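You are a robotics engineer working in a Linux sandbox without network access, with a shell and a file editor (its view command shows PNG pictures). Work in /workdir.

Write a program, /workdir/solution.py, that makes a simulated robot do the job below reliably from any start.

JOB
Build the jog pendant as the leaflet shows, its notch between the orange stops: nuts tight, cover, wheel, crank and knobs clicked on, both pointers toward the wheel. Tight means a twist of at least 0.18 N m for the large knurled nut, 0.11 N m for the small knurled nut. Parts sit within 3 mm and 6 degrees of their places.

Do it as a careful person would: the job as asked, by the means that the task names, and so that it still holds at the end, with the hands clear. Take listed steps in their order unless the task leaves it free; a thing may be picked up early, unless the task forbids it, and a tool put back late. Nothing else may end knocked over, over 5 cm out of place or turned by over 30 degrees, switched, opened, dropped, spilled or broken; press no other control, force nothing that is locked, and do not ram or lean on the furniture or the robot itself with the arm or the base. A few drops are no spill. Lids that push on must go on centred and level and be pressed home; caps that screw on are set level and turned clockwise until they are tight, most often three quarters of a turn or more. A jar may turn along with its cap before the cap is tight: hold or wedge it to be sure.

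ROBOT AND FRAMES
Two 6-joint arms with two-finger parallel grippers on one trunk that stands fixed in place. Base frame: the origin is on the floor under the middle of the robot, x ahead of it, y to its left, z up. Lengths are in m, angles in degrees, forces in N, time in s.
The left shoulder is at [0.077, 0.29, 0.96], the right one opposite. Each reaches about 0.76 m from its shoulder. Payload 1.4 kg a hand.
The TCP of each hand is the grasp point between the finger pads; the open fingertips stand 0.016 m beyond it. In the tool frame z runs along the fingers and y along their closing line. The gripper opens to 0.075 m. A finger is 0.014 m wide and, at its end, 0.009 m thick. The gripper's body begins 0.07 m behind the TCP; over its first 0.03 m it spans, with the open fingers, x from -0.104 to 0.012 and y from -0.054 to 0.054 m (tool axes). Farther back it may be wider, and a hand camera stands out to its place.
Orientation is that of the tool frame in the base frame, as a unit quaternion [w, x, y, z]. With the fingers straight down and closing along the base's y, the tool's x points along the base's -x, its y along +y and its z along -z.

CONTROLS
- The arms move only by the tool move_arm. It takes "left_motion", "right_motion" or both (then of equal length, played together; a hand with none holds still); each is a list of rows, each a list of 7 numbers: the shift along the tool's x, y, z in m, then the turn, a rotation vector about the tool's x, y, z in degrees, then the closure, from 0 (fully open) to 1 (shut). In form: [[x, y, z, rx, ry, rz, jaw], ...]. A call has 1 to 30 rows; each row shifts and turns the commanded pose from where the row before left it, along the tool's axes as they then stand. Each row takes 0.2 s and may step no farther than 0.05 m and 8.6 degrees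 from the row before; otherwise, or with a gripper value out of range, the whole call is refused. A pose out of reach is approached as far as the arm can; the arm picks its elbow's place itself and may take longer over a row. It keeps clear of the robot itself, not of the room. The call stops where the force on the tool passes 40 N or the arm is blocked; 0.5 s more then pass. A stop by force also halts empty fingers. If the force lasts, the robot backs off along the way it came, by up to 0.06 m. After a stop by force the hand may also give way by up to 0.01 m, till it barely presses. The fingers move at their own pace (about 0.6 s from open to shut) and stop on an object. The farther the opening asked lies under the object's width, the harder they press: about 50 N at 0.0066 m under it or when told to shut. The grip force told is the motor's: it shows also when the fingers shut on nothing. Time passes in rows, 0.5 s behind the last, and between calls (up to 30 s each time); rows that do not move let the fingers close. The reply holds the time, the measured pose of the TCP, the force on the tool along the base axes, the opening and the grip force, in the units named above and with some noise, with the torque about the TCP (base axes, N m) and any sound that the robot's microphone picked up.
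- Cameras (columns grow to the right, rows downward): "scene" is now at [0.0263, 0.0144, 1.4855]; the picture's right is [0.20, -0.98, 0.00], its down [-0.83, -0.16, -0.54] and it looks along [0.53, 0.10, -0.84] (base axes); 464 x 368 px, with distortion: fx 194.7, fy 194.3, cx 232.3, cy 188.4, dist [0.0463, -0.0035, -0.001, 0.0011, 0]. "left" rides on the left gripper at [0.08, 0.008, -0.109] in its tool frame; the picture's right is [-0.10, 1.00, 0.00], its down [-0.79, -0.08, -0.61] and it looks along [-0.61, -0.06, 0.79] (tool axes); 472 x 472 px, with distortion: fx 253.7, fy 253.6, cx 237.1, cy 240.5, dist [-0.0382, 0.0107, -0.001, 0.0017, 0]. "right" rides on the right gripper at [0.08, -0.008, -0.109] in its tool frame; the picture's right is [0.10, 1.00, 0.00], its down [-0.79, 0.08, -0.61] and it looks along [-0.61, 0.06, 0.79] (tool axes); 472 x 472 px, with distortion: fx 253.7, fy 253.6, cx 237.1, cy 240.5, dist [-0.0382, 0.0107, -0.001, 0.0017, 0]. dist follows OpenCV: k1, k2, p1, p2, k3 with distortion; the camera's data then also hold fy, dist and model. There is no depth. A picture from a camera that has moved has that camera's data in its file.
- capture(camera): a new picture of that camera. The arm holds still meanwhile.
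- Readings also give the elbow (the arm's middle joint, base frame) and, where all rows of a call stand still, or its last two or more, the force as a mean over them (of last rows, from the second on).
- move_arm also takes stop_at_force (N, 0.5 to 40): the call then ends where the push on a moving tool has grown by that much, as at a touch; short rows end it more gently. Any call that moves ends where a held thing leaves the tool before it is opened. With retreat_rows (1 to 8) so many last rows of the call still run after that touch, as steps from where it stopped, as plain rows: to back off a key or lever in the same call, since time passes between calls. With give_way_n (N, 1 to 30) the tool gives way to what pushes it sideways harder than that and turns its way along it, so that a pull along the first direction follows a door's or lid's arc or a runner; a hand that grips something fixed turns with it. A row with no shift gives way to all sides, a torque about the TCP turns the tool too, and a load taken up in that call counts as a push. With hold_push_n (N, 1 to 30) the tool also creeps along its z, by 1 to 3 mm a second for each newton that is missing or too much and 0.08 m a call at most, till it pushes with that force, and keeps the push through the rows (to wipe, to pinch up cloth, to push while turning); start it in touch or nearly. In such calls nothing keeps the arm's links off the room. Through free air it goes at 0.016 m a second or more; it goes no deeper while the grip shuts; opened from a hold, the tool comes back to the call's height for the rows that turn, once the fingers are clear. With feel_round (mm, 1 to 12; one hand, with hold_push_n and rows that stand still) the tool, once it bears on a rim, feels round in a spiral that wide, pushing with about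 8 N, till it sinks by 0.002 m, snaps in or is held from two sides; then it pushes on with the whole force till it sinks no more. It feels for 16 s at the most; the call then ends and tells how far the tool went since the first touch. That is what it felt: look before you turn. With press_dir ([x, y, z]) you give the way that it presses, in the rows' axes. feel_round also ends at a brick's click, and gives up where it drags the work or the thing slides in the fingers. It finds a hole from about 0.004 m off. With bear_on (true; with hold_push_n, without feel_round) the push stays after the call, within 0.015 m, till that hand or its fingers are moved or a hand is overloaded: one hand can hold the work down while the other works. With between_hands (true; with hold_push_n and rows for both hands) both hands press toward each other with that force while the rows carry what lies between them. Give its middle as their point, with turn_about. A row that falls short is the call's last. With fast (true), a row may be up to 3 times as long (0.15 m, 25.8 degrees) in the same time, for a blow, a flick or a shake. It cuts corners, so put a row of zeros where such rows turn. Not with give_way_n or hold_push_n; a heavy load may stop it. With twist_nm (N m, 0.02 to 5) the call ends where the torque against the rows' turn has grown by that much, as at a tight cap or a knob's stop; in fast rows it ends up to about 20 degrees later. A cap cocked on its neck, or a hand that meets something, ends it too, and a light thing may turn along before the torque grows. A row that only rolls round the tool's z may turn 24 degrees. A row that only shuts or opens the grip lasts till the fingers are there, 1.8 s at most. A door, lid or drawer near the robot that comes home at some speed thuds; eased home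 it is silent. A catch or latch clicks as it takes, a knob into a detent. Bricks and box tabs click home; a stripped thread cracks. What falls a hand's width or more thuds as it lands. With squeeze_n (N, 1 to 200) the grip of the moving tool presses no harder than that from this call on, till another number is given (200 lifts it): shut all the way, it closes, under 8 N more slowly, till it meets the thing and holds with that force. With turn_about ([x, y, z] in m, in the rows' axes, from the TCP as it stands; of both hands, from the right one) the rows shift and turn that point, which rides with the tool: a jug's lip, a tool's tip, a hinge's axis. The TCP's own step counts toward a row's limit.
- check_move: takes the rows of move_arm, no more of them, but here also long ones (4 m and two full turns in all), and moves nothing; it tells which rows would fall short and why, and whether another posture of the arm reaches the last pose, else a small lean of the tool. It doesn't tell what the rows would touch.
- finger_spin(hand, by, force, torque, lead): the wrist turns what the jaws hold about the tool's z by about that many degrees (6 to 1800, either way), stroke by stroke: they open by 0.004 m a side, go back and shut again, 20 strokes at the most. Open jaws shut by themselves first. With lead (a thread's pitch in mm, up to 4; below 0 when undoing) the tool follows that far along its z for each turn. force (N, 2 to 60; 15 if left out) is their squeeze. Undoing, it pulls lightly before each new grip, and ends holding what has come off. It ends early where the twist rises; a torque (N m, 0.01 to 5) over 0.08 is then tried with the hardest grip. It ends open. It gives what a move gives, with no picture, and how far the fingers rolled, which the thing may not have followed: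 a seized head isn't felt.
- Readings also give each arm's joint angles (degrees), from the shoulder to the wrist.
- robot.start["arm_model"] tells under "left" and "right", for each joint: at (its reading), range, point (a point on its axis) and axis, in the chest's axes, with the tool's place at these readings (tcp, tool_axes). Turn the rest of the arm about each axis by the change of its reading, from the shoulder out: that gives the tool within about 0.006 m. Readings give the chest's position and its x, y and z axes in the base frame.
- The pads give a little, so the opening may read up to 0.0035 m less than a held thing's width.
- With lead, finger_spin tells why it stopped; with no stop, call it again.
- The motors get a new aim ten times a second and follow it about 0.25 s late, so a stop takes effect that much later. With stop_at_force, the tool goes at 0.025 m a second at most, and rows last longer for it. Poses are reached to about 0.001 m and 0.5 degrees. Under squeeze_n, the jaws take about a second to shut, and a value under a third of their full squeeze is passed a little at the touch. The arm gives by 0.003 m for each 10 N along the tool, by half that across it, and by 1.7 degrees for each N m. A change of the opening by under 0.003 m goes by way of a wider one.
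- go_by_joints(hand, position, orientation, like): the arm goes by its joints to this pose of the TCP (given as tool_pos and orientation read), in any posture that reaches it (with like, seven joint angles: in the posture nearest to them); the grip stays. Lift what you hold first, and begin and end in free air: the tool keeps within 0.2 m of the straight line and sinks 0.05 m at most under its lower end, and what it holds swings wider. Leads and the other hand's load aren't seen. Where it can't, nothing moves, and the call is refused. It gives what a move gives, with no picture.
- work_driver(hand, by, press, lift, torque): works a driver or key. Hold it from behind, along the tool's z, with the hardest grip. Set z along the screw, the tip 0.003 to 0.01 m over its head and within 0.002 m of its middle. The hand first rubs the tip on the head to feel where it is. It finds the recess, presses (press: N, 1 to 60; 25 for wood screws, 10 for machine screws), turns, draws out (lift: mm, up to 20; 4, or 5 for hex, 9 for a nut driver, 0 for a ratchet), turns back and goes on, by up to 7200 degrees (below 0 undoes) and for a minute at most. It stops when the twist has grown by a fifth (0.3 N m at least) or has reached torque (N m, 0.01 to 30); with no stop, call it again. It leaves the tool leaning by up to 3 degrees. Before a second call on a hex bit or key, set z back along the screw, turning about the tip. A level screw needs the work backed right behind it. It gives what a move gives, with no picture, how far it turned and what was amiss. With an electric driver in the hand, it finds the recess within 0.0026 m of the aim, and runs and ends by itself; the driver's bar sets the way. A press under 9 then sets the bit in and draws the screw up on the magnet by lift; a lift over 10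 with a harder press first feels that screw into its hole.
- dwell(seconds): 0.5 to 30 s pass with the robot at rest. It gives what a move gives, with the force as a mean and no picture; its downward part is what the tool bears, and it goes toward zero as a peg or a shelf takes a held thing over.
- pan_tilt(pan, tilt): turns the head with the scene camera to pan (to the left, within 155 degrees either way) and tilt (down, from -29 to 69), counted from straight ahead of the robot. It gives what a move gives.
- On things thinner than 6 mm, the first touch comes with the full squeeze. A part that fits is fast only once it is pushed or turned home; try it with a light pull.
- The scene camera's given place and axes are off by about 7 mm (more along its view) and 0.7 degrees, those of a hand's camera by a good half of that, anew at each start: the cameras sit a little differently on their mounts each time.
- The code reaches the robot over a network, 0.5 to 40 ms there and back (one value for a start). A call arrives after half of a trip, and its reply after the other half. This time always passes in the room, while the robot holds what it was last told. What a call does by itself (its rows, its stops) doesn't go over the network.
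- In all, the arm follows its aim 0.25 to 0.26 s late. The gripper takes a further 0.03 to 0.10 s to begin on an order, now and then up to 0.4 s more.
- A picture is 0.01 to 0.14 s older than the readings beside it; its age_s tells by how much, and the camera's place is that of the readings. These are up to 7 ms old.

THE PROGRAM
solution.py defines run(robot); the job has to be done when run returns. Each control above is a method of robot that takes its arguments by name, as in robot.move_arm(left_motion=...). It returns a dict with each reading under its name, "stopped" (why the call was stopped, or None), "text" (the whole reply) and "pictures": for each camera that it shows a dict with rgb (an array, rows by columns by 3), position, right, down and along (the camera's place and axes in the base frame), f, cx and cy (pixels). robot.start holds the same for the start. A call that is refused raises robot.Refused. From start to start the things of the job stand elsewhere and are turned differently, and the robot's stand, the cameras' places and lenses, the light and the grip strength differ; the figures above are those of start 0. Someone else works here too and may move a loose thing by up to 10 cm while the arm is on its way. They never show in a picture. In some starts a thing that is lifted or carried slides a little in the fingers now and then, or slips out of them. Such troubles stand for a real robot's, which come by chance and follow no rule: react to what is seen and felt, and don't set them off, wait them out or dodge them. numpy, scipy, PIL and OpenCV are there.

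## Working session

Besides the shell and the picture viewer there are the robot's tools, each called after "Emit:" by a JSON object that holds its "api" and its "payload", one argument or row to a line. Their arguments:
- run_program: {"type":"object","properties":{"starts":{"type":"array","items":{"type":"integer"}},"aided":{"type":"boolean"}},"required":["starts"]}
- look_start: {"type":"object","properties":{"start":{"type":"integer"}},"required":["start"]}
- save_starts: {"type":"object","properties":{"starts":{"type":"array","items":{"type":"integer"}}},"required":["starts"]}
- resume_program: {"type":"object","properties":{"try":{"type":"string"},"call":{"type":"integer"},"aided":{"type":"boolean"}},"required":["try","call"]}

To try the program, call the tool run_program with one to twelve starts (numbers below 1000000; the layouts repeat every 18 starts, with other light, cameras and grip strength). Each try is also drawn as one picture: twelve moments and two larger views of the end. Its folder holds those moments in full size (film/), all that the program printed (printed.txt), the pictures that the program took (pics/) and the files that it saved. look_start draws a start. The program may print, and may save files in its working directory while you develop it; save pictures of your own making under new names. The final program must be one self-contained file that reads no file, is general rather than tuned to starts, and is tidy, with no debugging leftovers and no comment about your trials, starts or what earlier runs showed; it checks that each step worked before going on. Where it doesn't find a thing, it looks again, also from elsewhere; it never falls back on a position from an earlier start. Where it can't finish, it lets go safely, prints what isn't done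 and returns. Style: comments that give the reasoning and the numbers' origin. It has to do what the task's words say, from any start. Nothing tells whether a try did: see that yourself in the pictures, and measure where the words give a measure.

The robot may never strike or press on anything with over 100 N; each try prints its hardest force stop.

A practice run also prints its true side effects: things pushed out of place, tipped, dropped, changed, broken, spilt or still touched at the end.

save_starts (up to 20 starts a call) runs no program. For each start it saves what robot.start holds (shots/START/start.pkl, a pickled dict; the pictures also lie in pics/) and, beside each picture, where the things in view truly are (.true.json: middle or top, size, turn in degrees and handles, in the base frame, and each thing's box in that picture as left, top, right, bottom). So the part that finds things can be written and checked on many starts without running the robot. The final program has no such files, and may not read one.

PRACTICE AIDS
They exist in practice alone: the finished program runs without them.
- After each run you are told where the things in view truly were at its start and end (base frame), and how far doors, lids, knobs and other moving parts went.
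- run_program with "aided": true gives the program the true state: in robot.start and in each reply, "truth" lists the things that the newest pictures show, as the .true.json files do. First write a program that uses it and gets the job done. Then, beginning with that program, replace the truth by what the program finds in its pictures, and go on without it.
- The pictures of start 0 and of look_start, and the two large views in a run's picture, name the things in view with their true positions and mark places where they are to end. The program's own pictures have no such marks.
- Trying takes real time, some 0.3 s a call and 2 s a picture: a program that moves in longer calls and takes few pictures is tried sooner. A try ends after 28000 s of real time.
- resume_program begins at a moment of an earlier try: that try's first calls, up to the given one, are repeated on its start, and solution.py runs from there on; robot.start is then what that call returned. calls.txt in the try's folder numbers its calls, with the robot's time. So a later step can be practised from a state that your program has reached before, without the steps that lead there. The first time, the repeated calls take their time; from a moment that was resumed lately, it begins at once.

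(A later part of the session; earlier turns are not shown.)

```bash
cd /workdir && cat src/f_bench.py src/g_plan.py
```

```text
# ---------------------------------------------------------------------------
# The bench: what lies where, and moving over it.
# ---------------------------------------------------------------------------

EXTENT = (-220, -500), (350, 500)       # the part of the bench, round the cradle, that the arms can reach


class Bench:
    def __init__(self, robot):
        self.link = Link(robot)
        self.arms = [Arm(self.link, side) for side in ("left", "right")]
        self.cradle = Thing(CRADLE, pose())
        self.cradle.fixed = True
        self.things = [self.cradle]
        self.room = None        # a map of the distance from what is known to be free of walls and the leaflet
        self.mat = None         # the points of a grid at which the mat showed
        self.edges = None       # its lowest and highest x and y
        self.last_goal = None   # the arm that moved last, and where to
        self.shunned = []       # such pairs that led to trouble, each with a cost

    def bodies(self, *but):
        return [thing.body for thing in self.things if thing not in but]

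    def loose(self, kind):
        return [thing for thing in self.things if thing.kind is kind and not thing.fixed]

    def missing(self):
        return [kind for kind in LOOSE_KINDS
                for _ in range(kind.count - sum(thing.kind is kind for thing in self.things))]

    # --- Looking

    def look(self, arm):
        """A picture, with its camera's pose tied to the cradle where enough of that shows."""
        arm.drift = pose()
        view, tool, covariance = arm.view(), arm.tool(), arm.uncertainty()
        if arm.held:
            arm.held.T = tool @ arm.hold
        fixed = [thing for thing in self.things if thing.fixed]
        bodies, doubt = self.bodies(*fixed), np.sqrt(np.trace(covariance[:3, :3]))
        if len(view.edges([thing.body for thing in fixed], bodies)[0]) > 50:
            fit = locate([view], CRADLE.shape, [pose()], np.linalg.inv(covariance), 2 * doubt + 2, bodies, mean=pose(),
                         search=10 if len(arm.sightings) < 6 else 5, riders=[thing.body for thing in fixed[1:]])
            if fit.quality > 0.44:
                view.anchored = True
                if not arm.held and all(np.abs(q - arm.joints()).max() > 8 for q, _, _ in arm.sightings):
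                    arm.learn(inv(tool) @ fit.T, fit.information)
                view.cam = inv(fit.T) @ view.cam
                arm.drift = inv(fit.T) @ tool @ inv(arm.tool())
            dbg("look", arm.side, fit=fit, off=gap(view.cam @ inv(arm.mount), tool), quiet=True)
        dbg("look ", view=view, quiet=True)
        if arm.held:
            arm.held.T = arm.tool() @ arm.hold
        return view

    def vantage(self, arm, target, distance, turn=0.0, above=18.0):
        """A pose from which the camera sees the target that many degrees above the fingers, or None.

        As far as reach and room demand it, the hand leans, turns less, or keeps off the side of the bench.
        """
        sight = rot(Y * above) @ unit(Z * TIP - arm.mount[:3, 3])
        options = itertools.product((0, 10, 20, 30, 40), (1, 0.5, 0), (0, 30, 60, 90))
        for lean, share, aside in sorted(options, key=lambda option: np.dot(option, (1 / 12, -2, 1 / 25))):
            R = hand_pose(Z, arm.bearing(target) + share * turn, lean)[:3, :3]
            tool = pose(target - Y * aside * np.sign(target[1]) - R @ (distance * sight + arm.mount[:3, 3]), R)
            if self.overshoot(tool, arm.opening()) < 0 and self.misgivings(arm, tool) < 5 and \
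                    self.clearance(self.hand(arm, tool)) > 15 and arm.solve(tool, bend=42) is not None:
                return tool
        return None

    def look_at(self, arm, target, distance, turns, above=18.0):
        views, last = [], None
        for turn in turns:
            tool = self.vantage(arm, target, distance, turn, above)
            if tool is not None and (last is None or np.linalg.norm(gap(tool, last)) > 10):
                self.travel(arm, tool)
                views.append(self.look(arm))
                last = tool
        return views

    def find_cradle(self):
        """Make the cradle the origin. The hands start a good 0.2 m over the bench, and the head looks at it."""
        head = told_camera(self.link.state["pictures"]["scene"])
        for arm in self.arms:
            start = arm.tool()
            aim = apply(head, Z * (start[2, 3] - 220 - head[2, 3]) / head[2, 2])
            for x, y in ((-150, 0), (-270, 0), (-200, 130), (-200, -130), (-50, 0)):
                lookouts = [hand_pose((aim[0] + x - 2 * lean, aim[1] + y, start[2, 3]), 0, lean) for lean in (0, 15, 30)]
                for lookout in [T for T in lookouts if arm.solve(T) is not None][:1]:
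                    self.clear_way(arm)
                    arm.move(lookout)
                    fit = find_cradle(arm.view())
                    dbg("cradle", fit.quality, fit.T[:3, 3], tilt_of(fit.T))
                    if fit.quality > 0.4:
                        seen = inv(arm.tool()) @ fit.T
                        for each in self.arms:
                            each.base = inv(pose(fit.T[:3, 3], yaw=yaw_of(fit.T)))
                        arm.learn(seen, fit.information)
                        return
        raise Trouble("the cradle was not found")

    def calibrate(self, arm):
        """Learn the arm's errors from views of the cradle, and return these."""
        views, outward = [], 1 if arm.side == "left" else -1
        for x, distance, turn in ((0, 330, 0), (-20, 270, 0), (20, 260, -45), (0, 250, 45), (-30, 230, 90), (50, 230, 0)):
            tool = self.vantage(arm, X * x, distance, outward * turn)
            if tool is None:
                continue
            self.travel(arm, tool)
            if not views:
                arm.measure_mount()
            if not arm.sightings:
                fit = find_cradle(arm.view())
                if fit.quality < 0.4:
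                    continue
                arm.learn(inv(arm.tool()) @ fit.T, fit.information)
            views.append(self.look(arm))
        if len(arm.sightings) < 3:
            raise Trouble(f"the {arm.side} hand's camera did not get a good sight of the cradle")
        return views

    def note_mat(self, views):
        """Where the mat shows, the bench is free of walls and the leaflet; so is the floor between it and the robot."""
        plan = Plan(views, *EXTENT)
        region, (x, y) = plan.mat_region(), np.moveaxis(plan.grid, -1, 0)
        self.mat = plan.grid[::6, ::6][region[::6, ::6]]
        self.edges = plan.grid[region].min(axis=0), plan.grid[region].max(axis=0)
        free = np.maximum.accumulate(region[::-1])[::-1]
        free |= (x < x[region].min()) & (y < self.arms[0].shoulder[1] + 90)
        self.room = cv2.distanceTransform(np.uint8(~free), cv2.DIST_L2, 5) * Plan.CELL

    def outside(self, points):
        """How far the points lie outside the free room, seen from above."""
        cells = np.clip((points[..., :2] - EXTENT[0]) / Plan.CELL, 0, np.array(self.room.shape) - 1).astype(int)
        return self.room[cells[..., 0], cells[..., 1]]

    def survey(self, shift=(0, 0), turn=0.0, floors=(0,)):
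        """Look over the whole mat, each arm over its own side, and take stock."""
        views = []
        for arm, side in zip(self.arms, (1, -1)):
            if len(arm.sightings) < 3:
                views += self.calibrate(arm)
                self.note_mat(views)
            for x, y in ((150, 60), (-30, 90), (-30, 210), (150, 190), (140, 310), (-30, 320)):
                views += self.look_at(arm, vec(x + shift[0], side * y + shift[1], 0), 260, [turn - side * 15])
                if y > 150:
                    self.note_mat(views)
        self.take_stock(views, *EXTENT, floors)

    def take_stock(self, views, low, high, floors=(0,)):
        """Forget the things that the views show to be gone, and add the missing ones that they show."""
        for thing in [thing for thing in self.things if not thing.fixed and not any(a.held is thing for a in self.arms)]:
            bodies = self.bodies(thing)
            good = best_views(views, thing.kind, thing.T, bodies, 2, least=0.6)
            if good and not locate(good, thing.kind.shape, [thing.T], PROPPED, 6, bodies).plausible:
                dbg("gone", thing.kind.name, thing.middle)
                self.things.remove(thing)
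        if self.missing() and views:
            plan = Plan(views, low, high)
            # Things may overhang the mat's edge, but those on the leaflet beyond it are only drawings.
            plan.region = (self.outside(plan.grid) < 25) & (plan.grid[..., 0] > self.edges[0][0] - 30)
            found = identify(plan, self.missing(), self.things, floors)
            self.things += found
            dbg("found", *[f"{t.kind.name[-5:]} {t.quality:.2f}" for t in found], "| missing", *[k.name for k in self.missing()])

    # --- Keeping clear

    def hand(self, arm, tool):
        """Points on the gripper and on what it holds, were the tool there."""
        points = hand_points(arm.opening())
        if arm.held:
            points = np.vstack([points, apply(arm.hold, arm.held.kind.skin)])
        return apply(tool, points)

    def clearance(self, points, *but):
        """How far the points stay from the things, up to 30 mm."""
        least, low = 30.0, points[points[:, 2] < 130]
        for thing in self.things:
            if thing not in but and not any(arm.held is thing for arm in self.arms):
                local = (low - thing.T[:3, 3]) @ thing.T[:3, :3]
                local = local[((local > thing.kind.shape.low - least) & (local < thing.kind.shape.high + least)).all(axis=1)]
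                if len(local):
                    least = min(least, thing.kind.shape.distance(local).min())
        return least

    def overshoot(self, tool, opening):
        """How far the hand and wrist would stand out of the room they are allowed."""
        if self.room is None:
            return -1.0
        points = apply(tool, np.vstack([BULK, finger_points(round(opening))]))
        # The leaflet leans back; but the tray of the machine to the right, which is 140 mm higher than
        # the bench, begins within 30 mm of the mat.
        allowed = np.minimum(15 + 0.25 * points[:, 2], 60)
        right = points[:, 1] < self.edges[0][1]
        allowed[right] = np.where(points[right, 2] < 165, 20, np.where(points[right, 0] < 50, 200, 20))
        # The wall is 65 mm left of the mat, and the wrist's motors stand out by 85 mm toward it.
        wall = max(points[:, 1].max(), apply(tool, WRIST)[1] + 80) - (self.edges[1][1] + 45)
        return max((self.outside(points) - allowed).max(), wall)

    def misgivings(self, arm, tool):
        """The cost of working where, and as, this arm has met trouble before."""
        return sum(cost for other, T, cost in self.shunned if other is arm and
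                   np.linalg.norm(gap(T, tool)[:2]) < 20 + cost and np.linalg.norm(gap(T, tool)[3:]) < 8 + cost / 2)

    def clear_way(self, arm):
        """Park the other arm, high up before its shoulder."""
        for other in self.arms:
            if other is not arm:
                self.park(other)

    def park(self, arm):
        other_side = 0 if arm.side == "left" else -40
        rest = arm.base @ hand_pose(arm.pivots[0] + arm.errors[6:] + (170, other_side, 30))
        if np.linalg.norm(arm.tool()[:3, 3] - rest[:3, 3]) > 40:
            if arm.sightings:
                self.travel(arm, rest, alone=False)
            else:
                arm.move(rest)

    def raised(self, arm, tool, level, inward):
        """The pose lifted till hand and load are at that level and drawn off the bench's sides, with its joint angles."""
        sideways = np.clip(tool[1, 3], inward - 360, 360 - inward) - tool[1, 3] if inward else 0
        up, bend = max(0.0, level - self.hand(arm, tool)[:, 2].min()), min(44, arm.within_reach(tool)[1][2] - 1)
        return arm.within_reach(shifted(tool, vec(0, sideways, up)), bend=bend)

    def travel(self, arm, goal, alone=True):
        """Up, over and down to the goal, no higher than needed: what slips out then falls least."""
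        if alone:
            self.clear_way(arm)
        start, options, self.last_goal = arm.tool(), [], (arm, goal)
        limit = max(0, *[self.overshoot(T, arm.opening()) for T in (start, goal)]) + 5
        for level, inward in itertools.product((20, 35, 50, 70, 90, 120, 175), (0, 110)):
            ends, q = zip(*[self.raised(arm, T, level, inward) for T in (start, goal)])
            way = [pose(ends[0][:3, 3] + t * (ends[1] - ends[0])[:3, 3], arm.model(q[0] + t * (q[1] - q[0]))[0][:3, :3])
                   for t in np.linspace(0, 1, int(np.linalg.norm(gap(*ends)) / 12) + 2)]
            above = [self.raised(arm, T, level, 0)[0] for T in (start, goal)]
            way += [nudged(a, gap(b, a) * t) for a, b in zip(above, ends) for t in (0, 0.25, 0.5, 0.75) if inward]
            fault = max(max(12 - self.clearance(self.hand(arm, T)), self.overshoot(T, arm.opening()) - limit) for T in way)
            options.append((fault, [above[0], *ends, above[1], goal]))
            if fault < 0:
                break
        stops = min(options, key=lambda option: option[0])[1]
        for last, T in zip([start] + stops, stops):
            if np.linalg.norm(gap(T, last)) > 1:
                arm.move(T, pace=28.0 if arm.held else 40.0)


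# ---------------------------------------------------------------------------
# Choosing the arm and the grasp that take a thing from where it is to where it should go.
# ---------------------------------------------------------------------------

@dataclasses.dataclass
class Errand:
    """An arm, its tool's pose in the thing's frame, the width gripped, the opening to come with, and the goal."""

    cost: float
    arm: Arm
    grasp: np.ndarray
    width: float
    opening: float
    rough: bool = False
    goal: np.ndarray = None


def lowest_tip(tool, opening=0.0):
    return apply(tool, [(x, side * (opening / 2 + 9), TIP) for x in (-7, 7) for side in (-1, 1)])[:, 2].min()


def grasps(thing, lean):
    """The grasps with this lean against the thing's own upright: (cost, tool pose in its frame, width)."""
    for tips, width, yaws, cost in thing.kind.grips:
        for yaw in yaws:
            grasp = hand_pose(vec(*tips) + 4 * Z, yaw, lean) @ pose(Z * (4 - TIP))      # about the pads' lower end
            if abs(lean) < 60:
                grasp = shifted(grasp, Z * max(0.0, tips[2] - lowest_tip(grasp)))
            options, height = [(cost, grasp, width)], thing.kind.height
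            slope = np.arcsin(np.clip((thing.T @ grasp)[2, 1], -1, 1))
            # A wide thing that leans on its side is taken by two opposite edges, with the hand more nearly upright.
            for roll in slope * vec(0, 0.5, 0.8) if width > 55 and 0.15 < abs(slope) < 1 else ():
                depth = (width * abs(np.sin(roll)) - height * np.cos(roll)) / 2 + 6
                rolled = pose((*tips[:2], height / 2), grasp[:3, :3] @ rot(X * np.degrees(roll))) @ pose(Z * (depth - TIP))
                options.append((cost + ROUGH + 4 * abs(roll), rolled, width * np.cos(roll) + height * abs(np.sin(roll))))
            for price, tool, span in options:
                under = 0.3 - lowest_tip(thing.T @ tool, span + 8)
                if under < 3.5 and (thing.T @ tool)[2, 2] < -0.5:
                    yield price, shifted(tool, thing.T[2, :3] * max(0.0, under)), span


def tipped(kind, grasp, width):
    """How a thing is set down at the origin from this grasp: tipped as far as the hand needs, to fall upright by itself."""
    closing = unit(grasp[:3, 1] * (1, 1, 0))
    R = swing(grasp[:3, 1], closing)
    lean = np.degrees(np.arctan2(*-(R @ grasp[:3, :3])[2, ::2]))
    T = on_mat(kind, turned(kind, pose(), rotvec(rot(closing * (lean - np.clip(lean, -30, 50))) @ R)))
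    return shifted(T, Z * max(0.0, 0.3 - lowest_tip(T @ grasp, width + 8)))


class Planner:
    """Weighs up hand poses for one thing. A cost of 1 is a slight drawback, 10 a real risk."""

    def __init__(self, bench, thing):
        self.bench, self.thing, self.known = bench, thing, {}

    def room_for(self, tool, width, gaps):
        """The opening that leaves the most room on both sides of the fingers, and that room."""
        def room(gap):
            points = apply(tool, hand_points(width + 2 * gap))
            return min(self.bench.clearance(points, self.thing), points[:len(UNDERSIDE), 2].min() + 6)
        shut = room(0) + 1
        return max((min(gap, room(gap), shut), min(width + 2 * gap, FULL_OPENING)) for gap in gaps)

    def effort(self, arm, tool, width, gaps, rise):
        """The cost of working at this pose and of rising from it, with the best opening; None if it can't be."""
        key = (arm.side, width, gaps, *np.round(tool[:3] * (20, 20, 20, 1)).ravel())
            self.known[key] = None
            q = arm.solve(tool, margin=4.0) if abs(wrap(yaw_of(tool @ pose(yaw=180)) - arm.bearing(tool[:3, 3]))) < 135 else None
            if q is not None and arm.solve(shifted(tool, Z * rise), margin=1.0) is not None:
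                room, opening = self.room_for(tool, width, gaps)
                overshoot = self.bench.overshoot(tool, opening)
                if room > 0 and overshoot < 10:
                    cost = (q[5] / 100) ** 4 + (q[5] / 150) ** 2 + ((q[4] - 90) / 35) ** 2 + (max(0, 55 - q[2]) / 11) ** 2
                    cost += (max(0, max(gaps) - room) / 2.5) ** 2 + (max(0, overshoot + 5) / 5) ** 2
                    self.known[key] = cost + self.bench.misgivings(arm, tool), opening

    def best(self, goals, rise, stiffness, rough=False):
        """The cheapest errand to one of the (cost, pose) goals, cheapest first. Leaning by stiffness degrees costs 1.

        A rough errand only has to leave the thing on the mat.
        """
        best, upright = None, tilt_of(self.thing.T) < 45
        for lean in sorted([*range(-30, 51, 10), 35, 45] if upright else range(-130, 131, 10), key=abs):
            base, picks = (lean / stiffness) ** 2 if upright else abs(lean) / 30, []
            if best and base >= best.cost:
                break
            for arm, (extra, grasp, width) in itertools.product(self.bench.arms, grasps(self.thing, lean)):
                effort = (rough or extra < ROUGH) and self.effort(arm, self.thing.T @ grasp, width, (3, 4.5, 7), 40)
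                if effort:
                    picks.append(Errand(base + extra + effort[0], arm, grasp, width, effort[1], extra >= ROUGH))
            for pick in sorted(picks, key=lambda pick: pick.cost)[:12]:
                tip = tipped(self.thing.kind, pick.grasp, pick.width) if rough else pose()
                pick.cost += (tilt_of(tip) / (4 + self.thing.kind.radius / 2)) ** 2
                for cost, goal in goals if tilt_of(tip) < 2 * self.thing.kind.radius else ():
                    if best and pick.cost + cost >= best.cost:
                        break
                    effort = self.effort(pick.arm, goal @ tip @ pick.grasp, pick.width, (2.5,), rise)
                    if effort and (not best or pick.cost + cost + effort[0] < best.cost):
                        best = dataclasses.replace(pick, cost=pick.cost + cost + effort[0], goal=goal @ tip)
        return best

    def onward(self, arm, goals):
        """The cheapest errand to one of the goals for the arm that already holds the thing."""
        grasp, width, errands = inv(arm.hold), arm.width, []
        for cost, goal in goals:
            goal = goal @ tipped(self.thing.kind, grasp, width)
            effort = self.effort(arm, goal @ grasp, width, (4,), 30)
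            if effort:
                errands.append(Errand(cost + effort[0], arm, grasp, width, effort[1], goal=goal))
            if len(errands) > 20:
                break
        return min(errands, key=lambda errand: errand.cost, default=None)

    def free_places(self, fitter):
        """Places on the mat from which the arm called fitter can take the thing upright, as (cost, pose), best first."""
        kind, spots, goals = self.thing.kind, self.bench.mat, []
        on_mat_map = cKDTree(spots)
        far = np.linalg.norm(spots - fitter.shoulder[:2], axis=1)
        costs = np.maximum(0, np.maximum(far - 490, 290 - far)) / 15 + np.linalg.norm(spots - self.thing.T[:2, 3], axis=1) / 200
        others = cKDTree(np.vstack([apply(other.T, other.kind.skin)[:, :2]
                                    for other in self.bench.things if other is not self.thing]))
        inside = np.array([self.bench.clearance(np.array([[*spot, z] for z in (2, 8)]), self.thing) < 1 for spot in spots])
        for yaw in range(0, 360, 15 if kind.radius > 50 else 30):
            corners = apply(pose(yaw=yaw), kind.shape.corners)
            outline = spots[:, None] + np.vstack([halo_of(corners, 0, 30)[:, :2] * share for share in (1, 0.5)])
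            free = (others.query(outline)[0].min(axis=1) > (6 if kind.radius > 50 else 14)) & ~inside
            free &= (on_mat_map.query(outline)[0].max(axis=1) < 11) & (costs < 6)
            for k in sorted(np.flatnonzero(free), key=costs.__getitem__)[:12]:
                twist = max(0, abs(wrap(yaw - fitter.bearing(np.r_[spots[k], 0]))) - 95) / 5 + abs(wrap(yaw)) / 180
                goals.append((costs[k] + twist * (kind.turn == 360), pose(np.r_[spots[k], 0], yaw=yaw)))
        return sorted(goals, key=lambda goal: goal[0])

    def aside(self, fitter):
        return self.best(self.free_places(fitter), 30, 20, rough=True)
```

```bash
cd /workdir && cat src/e_arm.py src/z_dev.py
```

```text
# ---------------------------------------------------------------------------
# The arms.
# ---------------------------------------------------------------------------

DOWN = np.diag([-1.0, 1.0, -1.0])     # fingers straight down, closing along the base's y
FULL_OPENING = 75.0
TIP = 17.3      # the fingertips touch 1.3 mm beyond the 16 mm of their outline


class Trouble(Exception):
    """A step cannot be done the way it was tried."""


class Bump(Trouble):
    """The arm met something in what was taken for free air."""


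def hand_pose(p, yaw=0.0, lean=0.0):
    """A tool pose with the fingers down, turned by yaw, their tips leaning away from the camera."""
    return pose(p, rot(Z * yaw) @ rot(-Y * lean) @ DOWN)


def finger_shape(side):
    """One finger (inner face at y = 0) in the tool's frame, with the edges of its outline."""
    def mirrored(*points):
        return [(x, side * y, z) for x, y, z in points]
    s = Shape()
    inner = mirrored((5.4, 0.1, 16), (-5.4, 0.1, 16), (-16.95, 0, 3), (-42.3, 1.7, -25))
    outer = mirrored((5.4, 0.1, 16), (5.4, 2.85, 16), (5.7, 7.55, -11.3), (5.85, 21.5, -45))
    for chain in (inner, outer):
        for a, b in zip(chain, chain[1:]):
            s.line(a, b)
    s.solid(inner[:3] + outer[1:3] + mirrored((-5.4, 2.85, 16), (5.7, 0, -11.3), (-30, 0.5, -11.3), (-30, 7.5, -11.3)))
    s.solid(mirrored(*[(x, y, z) for z, back, thick in ((-11.3, -30, 7.55), (-70, -83, 32))
                       for x in (5.9, back) for y in (0.5, thick)]))
    return s


FINGERS = {side: finger_shape(side) for side in (-1, 1)}
PALM = Shape()
PALM.box(-104, 13, -75, 75, -140, -58, edges=False)


def fingers_at(opening):
    return [(FINGERS[side], pose(Y * side * opening / 2)) for side in FINGERS]


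@functools.lru_cache(maxsize=None)
def finger_points(opening):
    """Points on the fingers, close together near the tips."""
    points = []
    # To the touch a finger is bulkier than it looks: a stack of blocks, each given by its end, back and thickness.
    for end, back, thick in ((TIP, -7, 9), (5, -34, 11), (-11, -62, 20), (-40, -90, 30)):
        xs, ys = (np.linspace(a, b, int((b - a) / (5.5 - end / 7) + 1.5)) for a, b in ((back, 7), (0, thick)))
        for (x, y), side in itertools.product(itertools.product(xs, ys), (-1, 1)):
            rim = x in xs[[0, -1]] and y in ys[[0, -1]]
            points += [(x, side * (opening / 2 + y), end - up) for up in ((0, 4, 8) if rim else (0,))]
    return np.array(points)


WRIST = vec(-45, 0, -166)     # where the last two joints' axes meet, by the arm's model
BODY = np.vstack([grid(np.linspace(-104, 12, 11), np.linspace(-54, 54, 10), [-70]),
                  grid((-104, -60), (-65, 0, 65), (-100, -130))])
# What has to stay off the walls besides the fingers: the gripper's body, the camera and the wrist.
BULK = np.vstack([BODY, grid((35, 60, 80, 100), (-35, 0, 35), (-100, -135)),
                  [WRIST + (x, y, z) for x, y in ((60, 0), (-60, 0), (0, 60), (0, -60)) for z in (0, -75)]])
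# What may meet things on the bench besides the fingers. The camera's housing is not told, so it is taken large.
UNDERSIDE = np.vstack([BODY, grid(np.linspace(20, 108, 9), np.linspace(-40, 40, 8), [-93]),
                       grid([108], np.linspace(-40, 40, 8), (-105, -117, -129, -141))])


def hand_points(opening):
    return np.vstack([UNDERSIDE, finger_points(round(opening))])


class Link:
    """The robot, with its newest readings."""

    def __init__(self, robot):
        self.robot, self.state = robot, dict(robot.start)
        self.clicks = 0     # how many parts are clicked on, by the sounds so far

    def call(self, name, **arguments):
        try:
            reply = getattr(self.robot, name)(**arguments)
        except self.robot.Refused as refusal:
            raise Trouble(f"{name} was refused: {refusal}") from None
        self.state.update(reply)
        heard = str(reply.get("heard"))
        self.clicks += heard.count("snap") - heard.count("pop")
        return reply


def told_camera(picture):
    return pose(1000 * vec(*picture["position"]),
                Rotation.from_matrix(np.array([picture[k] for k in ("right", "down", "along")]).T).as_matrix())


class Arm:
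    """One arm, commanded in true poses of the cradle's frame.

    The readings are off by several degrees, which is modelled as an offset for each joint and a shift
    of the arm's foot. Both are fitted to pictures that show the cradle.
    """

    JOINTS = [0, 1, 3, 4, 5, 6]       # the third of the seven readings is a dummy
    # The first joint and the foot also take up the error in the first guess of the cradle's pose.
    ERROR_SPREAD = vec(5, 1, 1, 4, 4, 5, 40, 40, 30)
    PLAY = vec(0.15, 0.1, 0.12, 0.3, 0.3, 0.3, 0.5, 0.5, 0.5)     # what no such model explains

    def __init__(self, link, side):
        self.link, self.side = link, side
        model, chest = link.state["arm_model"][side], 1000 * vec(*link.state["chest position"])
        self.zero, self.range = (np.array(model[k], float)[self.JOINTS] for k in ("at", "range"))
        self.pivots = 1000 * np.array(model["point"])[self.JOINTS] + chest
        self.axes = unit(np.array(model["axis"], float)[self.JOINTS])
        self.home = pose(1000 * vec(*model["tcp"]) + chest,
                         Rotation.from_matrix(np.array(model["tool_axes"]).T).as_matrix())
        self.mount = inv(self.home) @ told_camera(link.state["pictures"][side])
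        self.base = pose()            # the robot's frame in the cradle's
        self.drift = pose()           # what the newest picture adds to the model, good near where it was taken
        self.errors, self.doubt, self.sightings = np.zeros(9), np.diag(self.ERROR_SPREAD ** 2), []
        self.command = self.joints()  # the joint angles of the pose last asked for, from which rows count
        self.span = FULL_OPENING      # the opening last asked for
        self.held, self.hold = None, None     # the thing in the fingers, and its pose in the tool's frame
        self.width = None             # the width it was gripped at; None once it has slipped out
        self.bend = 25.0              # the least bend of the elbow

    def read(self, name):
        return self.link.state[f"{self.side}_{name}"]

    def joints(self):
        return np.array(self.read("joint angles"), float)[self.JOINTS]

    def opening(self):
        return 1000 * self.read("opening")

    @property
    def shoulder(self):
        return apply(self.base, self.pivots[0] + self.errors[6:])

    def bearing(self, point):
        """The yaw of the line from the shoulder to the point."""
        return np.degrees(np.arctan2(*(point - self.shoulder)[1::-1]))

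    def chain(self, q):
        """The tool's pose at these joint angles, with the joints' axes and pivots, in the robot's frame."""
        T, axes, pivots = np.eye(4), [], []
        for axis, pivot, angle in zip(self.axes, self.pivots, q - self.zero):
            axes.append(T[:3, :3] @ axis)
            pivots.append(T[:3, :3] @ pivot + T[:3, 3])
            R = rot(axis * angle)
            T = T @ pose(pivot - R @ pivot, R)
        return T @ self.home, np.array(axes), np.array(pivots)

    def model(self, q):
        """The modelled tool pose, and how each error would move what rides with it at the cradle's origin."""
        T, axes, pivots = self.chain(q + self.errors[:6])
        foot = self.base @ pose(self.errors[6:])
        axes, pivots = axes @ foot[:3, :3].T, apply(foot, pivots)
        return foot @ T, np.block([[np.radians(cross(pivots, axes)).T, foot[:3, :3]], [axes.T, np.zeros((3, 3))]])

    def tool(self):
        return self.drift @ self.model(self.joints())[0]

    def solve(self, T, margin=3.0, leeway=0.0, bend=0.0):
        """The joint readings that put the tool truly at T (but for leeway in its roll), or None if out of reach."""
        low, high = self.range[:, 0] + margin, self.range[:, 1] - margin
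        # A nearly straight elbow sags and answers badly; one bent by 150 degrees brings the hand against the body.
        low[2], high[2] = max(bend, self.bend + 2 * margin), 143 - margin
        goal, weights = inv(self.drift @ self.base @ pose(self.errors[6:])) @ T, vec(1, 1, 1, 5, 5, 5)
        out = goal[:3, 3] - 150 * goal[:3, 2] - self.pivots[0]
        q, last = vec(self.axes[0, 2] * np.degrees(np.arctan2(out[1], out[0])), 45, 70, 50, 90, 0), np.inf
        for k in range(30):
            now, axes, pivots = self.chain(q + self.errors[:6])
            miss = gap(goal, now) * weights
            size = np.linalg.norm(miss)
            if size < 0.02:
                roll = wrap(q[5])
                q[5] = np.clip(roll, low[5], high[5])
                return q if abs(roll - q[5]) <= leeway else None
            if k > 8 and size > 0.9 * last:
                break
            J = np.vstack([np.radians(cross(axes, now[:3, 3] - pivots)).T, axes.T]) * weights[:, None]
            step, last = np.linalg.solve(J.T @ J + 0.01 * np.eye(6), J.T @ miss), size
            q = q + step * min(1.0, 45 / np.abs(step).max())
            q[:5] = np.clip(q[:5], low[:5], high[:5])
        return None

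    def uncertainty(self):
        """The covariance of the pose in which the cradle will appear to the camera."""
        J = self.model(self.joints())[1]
        return J @ (self.doubt + np.diag((2 * self.PLAY) ** 2)) @ J.T

    def learn(self, cradle, information):
        """Refit the errors with one more sighting: the cradle's pose in the tool's frame."""
        self.sightings.append((self.joints(), cradle, np.linalg.inv(information / 4 + spread(*[50] * 6))))
        for _ in range(3):
            H = np.diag(1 / self.ERROR_SPREAD ** 2)
            g = -H @ self.errors
            for q, seen, covariance in self.sightings:
                T, J = self.model(q)
                miss, W = gap(pose(), T @ seen), np.linalg.inv(covariance + J * self.PLAY ** 2 @ J.T)
                if len(self.sightings) > 4:
                    W /= 1 + miss @ W @ miss / 30
                H, g = H + J.T @ W @ J, g + J.T @ W @ miss
            self.errors = self.errors + np.linalg.solve(H, g)
        self.doubt = np.linalg.inv(H)

    def view(self):
        picture = self.link.call("capture", camera=self.side)["pictures"][self.side]
        parts = fingers_at(self.opening()) + [(PALM, pose())]
        return View(picture, self.tool() @ self.mount, [(shape, inv(self.mount) @ T) for shape, T in parts])

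    def measure_mount(self):
        """Correct the camera's place on the gripper, which is told to only 4 mm, by the fingers' outlines."""
        information = spread(6, 6, 6, 0.25, 0.25, 0.25)
        for span in (FULL_OPENING, 45, 20):
            self.jaws(span)
            view, tool, fingers = self.view(), self.tool(), fingers_at(span)
            nearer = unit(view.eye - tool[:3, 3])
            starts = best_matches([view], fingers, [shifted(tool, nearer * d) for d in range(-18, 19, 3)], 14,
                                  gripper=False, axes=view.cam)
            fit = max((fit_edges([view], fingers, T, information, reach=6, mean=tool, gripper=False) for T in starts[:4]),
                      key=lambda fit: fit.support)
            if fit.support > 0.5:
                self.mount, information = inv(fit.T) @ view.cam, information + fit.information / 4
            dbg("mount", self.side, self.mount[:3, 3], fit.support, quiet=True)
        self.jaws(FULL_OPENING)

    def row(self, step=None):
        step = pose() if step is None else step
        return [float(v) for v in (*step[:3, 3] / 1000, *rotvec(step[:3, :3]), 1 - self.span / FULL_OPENING)]

    def send(self, rows, **options):
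        """Play the rows; returns why the arm stopped early, or None."""
        for k in range(0, len(rows), 30):
            reply = self.link.call("move_arm", **{f"{self.side}_motion": rows[k:k + 30]}, **options)
            if reply["stopped"]:
                self.command = self.joints()
                self.width = None if "left the tool" in reply["stopped"] else self.width
                if "force" in reply["stopped"] and self.command[2] < 42:
                    # The straighter the arm, the more its joints' friction passes for a force on the tool.
                    self.bend = np.clip(self.command[2] + 3, self.bend, 38)
                return reply["stopped"]
            if "out of reach" in reply["text"]:
                self.settle()
                return "out of reach"
            if "leant on" in reply["text"] and not options:
                return "it leant on something"
        return None

    def settle(self):
        """Command the pose that is read, so that it is known again what the rows count from."""
        with contextlib.suppress(Trouble):      # if that is refused, the last command stands
            joints = self.joints()
            self.link.call("go_by_joints", hand=self.side, position=list(self.read("tool_pos")),
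                           orientation=list(self.read("orientation")), like=list(self.read("joint angles")))
            self.command = joints

    def rows_between(self, start, target, pace):
        """Rows from one set of joint angles to another: straight, turning the way the joints allow, easing in and out."""
        turns = [self.chain(start + t * (target - start))[0] for t in np.linspace(0, 1, 7)]
        a, b = turns[0][:3, 3], turns[-1][:3, 3]
        turn = 6 * max(np.linalg.norm(gap(u, v)[3:]) for u, v in zip(turns, turns[1:]))
        count = int(max(np.linalg.norm(b - a) / pace, turn / min(8.0, pace / 2.5)) - 0.2) + 1
        speeds = np.ones(count) if pace < 4 else np.r_[0.3, 0.7, np.ones(count - 1), 0.6, 0.3, 0.1]
        path = []
        for t in np.r_[0, np.cumsum(speeds) / speeds.sum()]:
            T, p = self.chain(start + t * (target - start))[0], a + t * (b - a)
            # The fingers stand 45 mm off the wrist's axis, so a turn on the spot can take the wrist out of reach.
            straight, by_joints = ((point - self.pivots[0]) * (1, 1, 0) for point in (p, T[:3, 3]))
            excess = max(0.0, np.linalg.norm(straight) - np.linalg.norm(by_joints)) * (turn > 10)
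            path.append(pose(p - excess * unit(straight), T[:3, :3]))
        return [self.row(inv(u) @ v) for u, v in zip(path, path[1:])]

    def within_reach(self, goal, most=120, bend=0.0):
        """The pose, drawn toward the middle of the arm's reach as far as needed, with its joint angles."""
        inward = (self.shoulder - goal[:3, 3]) * (1, 1, 0)
        inward = unit(inward) * np.sign(np.linalg.norm(inward) - 350)
        for pull in np.arange(0, np.sqrt(most), 0.7) ** 2:
            q = self.solve(shifted(goal, inward * pull), 0.5, 8, bend)
            if q is not None:
                return shifted(goal, inward * pull), q
        raise Trouble(f"the {self.side} arm cannot reach {np.round(goal[:3, 3])}")

    def aimed(self):
        """Where the tool would come to rest in free air under the present command."""
        return self.drift @ self.model(self.command)[0]

    def follow(self, poses, pace, **options):
        """Play rows through the true poses."""
        rows = []
        for goal in poses:
            target = self.within_reach(goal, 12)[1]
            rows += self.rows_between(self.command, target, pace)
            self.command = target
        stopped = self.send(rows, **options)
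        if stopped:
            raise (Trouble if "left the tool" in stopped else Bump)(f"the {self.side} arm was stopped: {stopped}")

    def trace(self, poses, **options):
        """Rows through the true poses without easing; returns why the arm stopped early, or None."""
        rows = []
        for goal in poses:
            target = self.within_reach(goal, 12)[1]
            a, b = self.chain(self.command)[0], self.chain(target)[0]
            step = gap(b, a)
            count = int(np.linalg.norm(step[3:]) / (25 if options.get("fast") else 8.55)) + 1
            path = [nudged(a, step * k / count) for k in range(count + 1)]
            rows += [self.row(inv(u) @ v) for u, v in zip(path, path[1:])]
            self.command = target
        return self.send(rows, **options)

    def move(self, goal, pace=35.0):
        """Move through free air. Friction leaves the arm a millimetre or two off; more than that is mended."""
        for _ in range(3):
            self.follow([goal], pace)
            off = np.linalg.norm(gap(self.tool(), self.aimed())[:3])
            self.command = self.command + (0.3 if off < 6 else 1.0) * (self.joints() - self.command)
            if off < 6:
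                return

    def creep(self, *steps, about=None, pace=2.5):
        """Shift (and turn) the command slowly, step by step: only then does the arm keep to within a millimetre of it."""
        poses, about = [self.aimed()], pose() if about is None else about
        for step in steps:
            poses.append(nudged(poses[-1] @ about, np.r_[step, np.zeros(6 - len(step))]) @ inv(about))
        self.follow(poses[1:], pace)

    def push(self):
        """The force with which the hand bears down, good to 1.5 N."""
        return self.read("contact_force")[2]

    def twist(self):
        """The torque with which the wrist turns clockwise; friction alone accounts for up to 0.1 N m."""
        return self.read("wrist_torque")[2]

    def grips(self):
        return self.span == 0 and self.width is not None and self.opening() > self.width / 2 - 1.5

    def jaws(self, span, **options):
        self.span = float(np.clip(span, 0, FULL_OPENING))
        return self.send([self.row()], **options)


# ======================= DEV ONLY =======================
import pickle as _pickle, time as _time, traceback as _tb
class _Rec:
    def __init__(s,robot):
        s._r=robot; s.start=robot.start; s.Refused=robot.Refused; s.log=[('start',{},s._strip(robot.start))]; s.n=0; s.npic=0; s.truth={}
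    def _strip(s,r):
        r=dict(r)
        if 'pictures' in r: r['pictures']={c:{k:v for k,v in p.items() if k!='rgb'} for c,p in r['pictures'].items()}
        return r
    def __getattr__(s,name):
        def f(**k):
            if s.t>CAP: raise RuntimeError('time cap')
            r=getattr(s._r,name)(**k); s.log.append((name,k,s._strip(r))); s.n+=1
            if name=='capture': s.npic+=1; r['pictures'][k['camera']]['index']=s.npic
            if 'time_s' in r: s.t=r['time_s']
            extra=[l for l in r.get('text','').split('\n') if not l.startswith(('time_s','left_','right_','chest','head','left joints','right joints','stops so far')) and l.strip()]
            if extra and name!='capture': dbg('  >>',name,*extra,quiet=True)
            return r
        return f
    t=0
REC=None; MARKS=[]; LINES=[]; VIEWS={}
_view_init=View.__init__
def _vi(s,picture,cam,gripper):
    _view_init(s,picture,cam,gripper); s.index=picture.get('index')
View.__init__=_vi
def _fmt(a):
    if isinstance(a,(float,np.floating)): return '%.2f'%a
    if isinstance(a,np.ndarray): return '['+' '.join('%.1f'%x for x in a.ravel())+']'
    return str(a)
def dbg(*a,quiet=False,view=None,show=(),fit=None,**k):
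    line=' '.join(_fmt(x) for x in a)+''.join(f' {n}={_fmt(x)}' for n,x in k.items())
    if fit is not None: line+=' q=%.2f n=%d'%(fit.quality,fit.count)
    if view is not None:
        line+=f' #{view.index}'
        VIEWS[view.index]=dict(cam=view.cam,gripper=[T for _,T in view.gripper],things=[(t.kind.name,t.T.copy()) for t in BENCH[0].things] if BENCH else [])
    if REC is not None: line='%4d %4.0fs '%(REC.n+N0,REC.t)+line
    LINES.append(line)
    if not quiet and LOUD: print(line)
CAP=3100; BENCH=[]; N0=0; LOUD=False
def _kind(name): return [k for k in LOOSE_KINDS+[CRADLE] if k.name==name][0]
def _state(b):
    ix=lambda t:None if t is None else b.things.index(t)
    return dict(n=REC.n+N0,things=[{**t.__dict__,'kind':t.kind.name} for t in b.things],
        arms=[{**{k:v for k,v in a.__dict__.items() if k!='link'},'held':ix(a.held)} for a in b.arms],
        bench={k:v for k,v in b.__dict__.items() if k not in('link','arms','things','cradle','seated','last_goal','shunned')},seated={k:ix(t) for k,t in getattr(b,'seated',{}).items()},clicks=b.link.clicks,state={k:v for k,v in b.link.state.items() if k not in('pictures','truth')})
CHECK={}
def checkpoint(b,name):
    CHECK[name]=_pickle.loads(_pickle.dumps(_state(b))); dbg('CHECKPOINT',name)
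def restore(cls,robot,st):
    global N0
    N0=st['n']; b=cls.__new__(cls); b.link=Link(robot); b.link.state={**st['state'],**b.link.state}; b.__dict__.update(st['bench']); b.things=[]; b.last_goal=None; b.shunned=[]; b.link.clicks=st.get('clicks',0); b.__dict__.setdefault('turned',{}); b.__dict__.setdefault('tight',set())
    for d in st['things']:
        t=Thing(_kind(d['kind']),d['T']); t.__dict__.update({**d,'kind':t.kind}); b.things.append(t)
    b.cradle=b.things[0]; b.arms=[]; b.seated={k:b.things[i] for k,i in st['seated'].items()}
    for d in st['arms']:
        a=Arm.__new__(Arm); a.__dict__.update(d); a.link=b.link; a.held=None if d['held'] is None else b.things[d['held']]; b.arms.append(a)
    BENCH[:]=[b]; return b
def dev_run(robot,main):
    global REC
    REC=_Rec(robot); np.set_printoptions(precision=2,suppress=True,linewidth=200); t0=_time.time(); c0=_time.process_time()
    try: main(REC)
    except Exception: LINES.append(_tb.format_exc()); print(_tb.format_exc().strip().split("\n")[-1][:200])
    _pickle.dump(dict(n0=N0,log=REC.log,marks=MARKS,views=VIEWS,check=CHECK),open('rec.pkl','wb')); open('log.txt','w').write('\n'.join(LINES)+'\n')
    print('real %.0f cpu %.0f'%(_time.time()-t0,_time.process_time()-c0))
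def tr(b,*names):
    o=[]; T=b.link.state.get('truth',[]); c=[t for t in T if 'cradle' in t['name']]
    if c: tr.c=np.array(c[0]['centre'])*(1000,1000,0)+(0,0,740)
    for t in T:
        if any(n in t['name'] for n in names) and t['centre'][2]>.765 and hasattr(tr,'c'): o+=[t['name'][-5:],(np.array(t['centre'])*1000-tr.c).round(),wrap(t['yaw']+90),t['tilt']]
    return ' '.join(_fmt(x) for x in o).replace('.00','').replace('.0 ',' ').replace('.0]',']')
```

```bash
cd /workdir && sed -n 150,368p src/df_find.py
```

```text
            best = np.maximum(best, score)
            poses.append(T)
        found, best = [], best * self.region
        top = best.max()
        while len(found) < count and best.max() > max(0.25, 0.5 * top):
            cell = np.unravel_index(best.argmax(), best.shape)
            found.append(shifted(poses[which[cell]], np.r_[self.grid[cell], 0]))
            best[np.linalg.norm(self.grid - self.grid[cell], axis=2) < min(kind.radius, 25) + 3] = 0
        return found


def halo_of(corners, z, count=20):
    """Points at height z that run 5 mm outside the outline of the corners as seen from above."""
    outline = corners[ConvexHull(corners[:, :2]).vertices, :2]
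    outline = np.vstack([outline, outline[:1]])
    run = np.r_[0, np.cumsum(np.linalg.norm(np.diff(outline, axis=0), axis=1))]
    at = (np.arange(count) + 0.5) / count * run[-1]
    here, ahead = (np.column_stack([np.interp(at + d, run, c) for c in outline.T]) for d in (0, 0.1))
    return np.c_[here + 5 * unit(ahead - here)[:, ::-1] * (1, -1), np.full(count, z)]


class Thing:
    """A thing on the bench: its pose, and how well the pictures showed it."""

    def __init__(self, kind, T, quality=0.0):
        self.kind, self.T, self.quality = kind, T, quality
        self.fixed = False      # part of the assembly

    @property
    def body(self):
        return self.kind.shape, self.T

    @property
    def middle(self):
        return apply(self.T, self.kind.middle)

    @property
    def corners(self):
        return apply(self.T, self.kind.shape.corners)

    def clashes(self, other):
        """Whether the two would have to be inside each other."""
        for a, b in ((self, other), (other, self)):
            points = np.vstack([a.middle] + [apply(a.T, spots) for _, spots in a.kind.shape.paints])
            planes = b.kind.envelope
            depth = -(apply(inv(b.T), points) @ planes[:, :3].T + planes[:, 3]).max(axis=1)
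            if depth[0] > 0.5 or (depth > -1).mean() > 0.4:
                return True
        return False


FLAT = spread(5, 5, 1.2, 0.4, 0.4, 6)       # a thing that stands on the mat
PROPPED = spread(5, 5, 5, 8, 8, 6)          # a thing that lies on another


def on_mat(kind, T):
    return shifted(T, -Z * apply(T, kind.shape.corners)[:, 2].min())


def levelled(kind, T):
    """The nearest pose in which the thing lies on the mat without a prop."""
    up = min(kind.stances, key=lambda stance: abs(tilt_of(stance) - tilt_of(T)))[2, :3]
    return on_mat(kind, pose(T[:3, 3], swing(T[:3, :3] @ up, Z) @ T[:3, :3]))


def lies_flat(kind, T):
    off = gap(levelled(kind, T), T)
    return abs(off[2]) < 3.5 and np.linalg.norm(off[3:]) < 3


def turned(kind, T, axis_angle):
    """T turned about the thing's middle."""
    middle = apply(T, kind.middle)
    return pose(middle, rot(axis_angle)) @ shifted(T, -middle)


def leaning(kind, T, most):
    """The pose leant every way by up to the most, in steps that move the thing's rim by 6 to 10 mm."""
    steps = np.clip(600 / np.ptp(kind.shape.corners, axis=0)[1::-1] * 2, 7, 12)
    leans = grid(*[np.arange(-min(4, most // step), min(4, most // step) + 1) * step for step in steps], [0])
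    return [turned(kind, T, rot(Z * yaw_of(T)) @ lean) for lean in leans if 0 < np.linalg.norm(lean) <= most]


def examine(views, kind, guess, bodies=(), reach=12.0, thorough=False):
    """The Thing of this kind that the views show near the guess: on the mat, or else propped up.

    A thorough look tries more poses, and takes the bodies for all that the thing could be propped on.
    """
    def best_of(poses, prior, tries=3, search=4):
        skin = kind.skin if kind.may_lean or thorough else None
        fit = locate(views, kind.shape, poses, prior, reach, bodies, tries, search=search, skin=skin)
        if 0.15 < fit.quality < 0.45 and any(view.slack(guess[:3, 3]) > 1 for view in views[1:]):       # they may disagree
            alone = locate(views[:1], kind.shape, poses if prior is FLAT else [fit.T], prior, reach, bodies, skin=skin)
            alone.quality -= 0.07
            fit = max(fit, alone, key=lambda fit: fit.quality)
        if prior is PROPPED:
            skin = apply(fit.T, kind.skin)
            afloat = (tilt_of(fit.T) > 5 or skin[:, 2].min() > 3) and sunk(skin, bodies, mat=False) < -4
            fit.quality -= 0.015 + thorough * afloat * (0.04 if kind.radius > 25 else 0.15)     # a large one may hide it
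        return fit

    def turns_of(T):
        if kind.turn == 0 and tilt_of(T) < 45:
            return [T]
        yaws = np.arange(0, kind.turn if tilt_of(T) < 45 else 360, 180 if kind.radius > 50 else 15)
        return [turned(kind, T, Z * (yaw + d)) for yaw in yaws for d in ((-4, 0, 4) if kind.radius > 50 else (0,))]

    def best():
        return max([flat] + propped, key=lambda fit: fit.quality)

    flat, propped = best_of(turns_of(levelled(kind, guess)), FLAT), []
    if not lies_flat(kind, guess):
        propped.append(best_of([guess] if kind.may_lean or thorough else turns_of(guess), PROPPED))
    if best().quality > 0.15 and (kind.may_lean or thorough and best().quality < 0.5) and tilt_of(flat.T) < 45:
        base = best().T if best().quality > 0.3 else guess
        level = pose(base[:3, 3], yaw=yaw_of(base))
        leant = [T for flip in range(0, 181 if kind.radius > 50 and thorough else 1, 180)
                 for T in leaning(kind, level @ pose(yaw=flip), 50 if thorough else 36)]
        propped.append(best_of([shifted(on_mat(kind, level), Z * z) for z in (8, 13, 17)], PROPPED))
        propped.append(best_of([on_mat(kind, T) for T in leant] + leant * int(level[2, 3] > 10), PROPPED, 5, search=6))
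    # What seems to lie a little inside its support is nearer to the camera than it looks.
    fit = best()
    nearer = unit(views[0].eye - fit.T[:3, 3]) * np.clip(sunk(apply(fit.T, kind.skin), bodies), 0, 3) * (fit is not flat)
    return Thing(kind, shifted(fit.T, nearer), fit.quality)


def mat_round(views, thing, bodies):
    """The share of the thing's outline beside which the mat shows."""
    halo, shows = halo_of(thing.corners, 0), []
    for view in views:
        seen = view.sees(halo, bodies, [thing.body])
        shows += list(sample(view.colour("mat"), view.pixels(halo)[None])[0, seen] / 255)
    return (np.sum(shows) + 1) / (len(shows) + 2)


def best_views(views, kind, T, bodies, count, least=0.45):
    """The views that show most of the thing, and at least that share of it: near ones, from different sides."""
    spots = apply(T, np.vstack([spots for _, spots in kind.shape.paints] + [kind.shape.points[::7]]))
    rays = np.array([view.eye - T[:3, 3] for view in views])
    shares, distances = np.array([view.sees(spots, bodies).mean() for view in views]), np.linalg.norm(rays, axis=1)
    worth = shares ** 3 / distances * (shares >= least) * (distances < 400)
    worth[worth < worth.max() / 3], chosen = 0, []
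    while len(chosen) < count and worth.any():
        chosen.append(worth.argmax())
        worth *= np.minimum(1, np.linalg.norm(unit(rays) - unit(rays[chosen[-1]]), axis=1) / 0.4)
    return [views[k] for k in chosen]


def identify(plan, wanted, known, floors=(0,)):
    """The things of the wanted kinds (a kind is listed once for each) that the plan's views show at these heights."""
    found, wanted, candidates, bodies = [], list(wanted), [], [thing.body for thing in known]

    def judge(kind, T, thorough=False):
        views = best_views(plan.views, kind, T, bodies, 2)
        thing = examine(views, kind, T, bodies, thorough=thorough) if views else Thing(kind, T)
        # A real thing has some mat round it, unlike its drawing on the leaflet or a patch of a larger thing.
        thing.quality *= min(1.0, 0.6 + mat_round(views, thing, bodies) + 0.4 * thorough * (thing.middle[2] > 25))
        return thing

    for kind in dict.fromkeys(wanted):
        guesses = [T for floor, stance in itertools.product(floors, kind.stances)
                   for T in plan.proposals(kind, shifted(stance, Z * floor), wanted.count(kind) + 3)]
        judged = [judge(kind, T) for T in guesses if len(floors) > 1 or not any(map(Thing(kind, T).clashes, known))]
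        judged.sort(key=lambda thing: -thing.quality)
        if len(floors) > 1 and kind.grips:      # it is a stray, which may lie anyhow
            judged = [judge(kind, thing.T, True) for thing in judged[:3] if thing.quality > 0.15]
        candidates += judged
    for thing in sorted(candidates, key=lambda thing: -thing.quality):
        if thing.quality > 0.36 and thing.kind in wanted and not any(map(thing.clashes, known + found)):
            wanted.remove(thing.kind)
            found.append(thing)
    return found


def pointer_turn(view, T):
    """The turn that lays a blurred white triangle best on the knob's pointer, whose edges are too short to fit."""
    rim = view.pixels(apply(T, [rot(Z * angle) @ (7.2, 0, 15.8) for angle in range(0, 360, 15)]))
    top = cv2.fillConvexPoly(np.zeros(view.image.shape[:2], np.uint8), np.int32(rim.round()), 1) > 0
    uv, (red, _, blue) = np.argwhere(top)[:, ::-1], view.image[top].T
    whiteness = red / (blue + 1)

    def misfit(move):
        corners = view.pixels(apply(T @ pose((*move[:2], 0), yaw=move[2]), POINTER))
        inward = unit(np.roll(corners, -1, axis=0) - corners)[:, ::-1] * (-1, 1)
        inside = ndtr(((uv[:, None] - corners) * inward).sum(axis=2) / 1.1)      # the lens blurs by 1.1 px
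        triangle = np.maximum(inside[:, 0] + inside[:, 1] - 1, 0) * inside[:, 2]
        terms = np.c_[triangle, np.ones(len(uv)), uv - uv.mean(axis=0)]
        weights = np.linalg.lstsq(terms, whiteness, rcond=None)[0]
        return terms @ (np.maximum(weights[0], 0), *weights[1:]) - whiteness

    start = min((vec(0, 0, yaw) for yaw in range(-180, 180, 15)), key=lambda move: misfit(move).var())
    fit = least_squares(misfit, start, x_scale=(1, 1, 10), max_nfev=20)
    return fit.x[2] if fit.fun.var() < 0.35 * whiteness.var() else None


def eyelet_turn(view, T):
    """The turn that lays the wheel's eyelet best on the brass in the picture."""
    turns, (_, spots) = np.arange(-25, 25.1, 0.5), WHEEL.shape.paints[-1]
    uv = view.pixels(np.array([apply(T @ pose(yaw=turn), spots) for turn in turns]))
    brass = np.float32(view.tone[..., 2])
    warmth = sample(brass, uv).mean(axis=1)
    weights = np.maximum(0, warmth - (0.7 * warmth.max() + 0.3 * warmth.min()))
    return weights @ turns / weights.sum() if warmth.max() > 0.25 else None


def trued(views, thing, bodies):
    """The pose of a wheel or knob turned to agree with its mark, which the fit of its whole outline hardly heeds."""
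    if thing.kind not in (WHEEL, KNOB):
        return thing.T
    mark, turn_of = (POINTER, pointer_turn) if thing.kind is KNOB else (WHEEL.shape.paints[-1][1], eyelet_turn)
    turns = []
    for view in views:
        fit = fit_edges([view], [(thing.kind.shape, pose())], thing.T, spread(2, 2, 2, 0.5, 0.5, 0.5), bodies)
        steep = angle_between(view.eye - thing.middle, thing.T[:3, 2]) < 52
        if fit.support > 0.35 and steep and view.sees(apply(fit.T, mark), bodies).all():
            turns.append(turn_of(view, fit.T))
    turns = [turn for turn in turns if turn is not None]
    dbg("trued", thing.kind.name, vec(*turns), quiet=True)
    return thing.T @ pose(yaw=np.mean(turns) if turns else 0)
```

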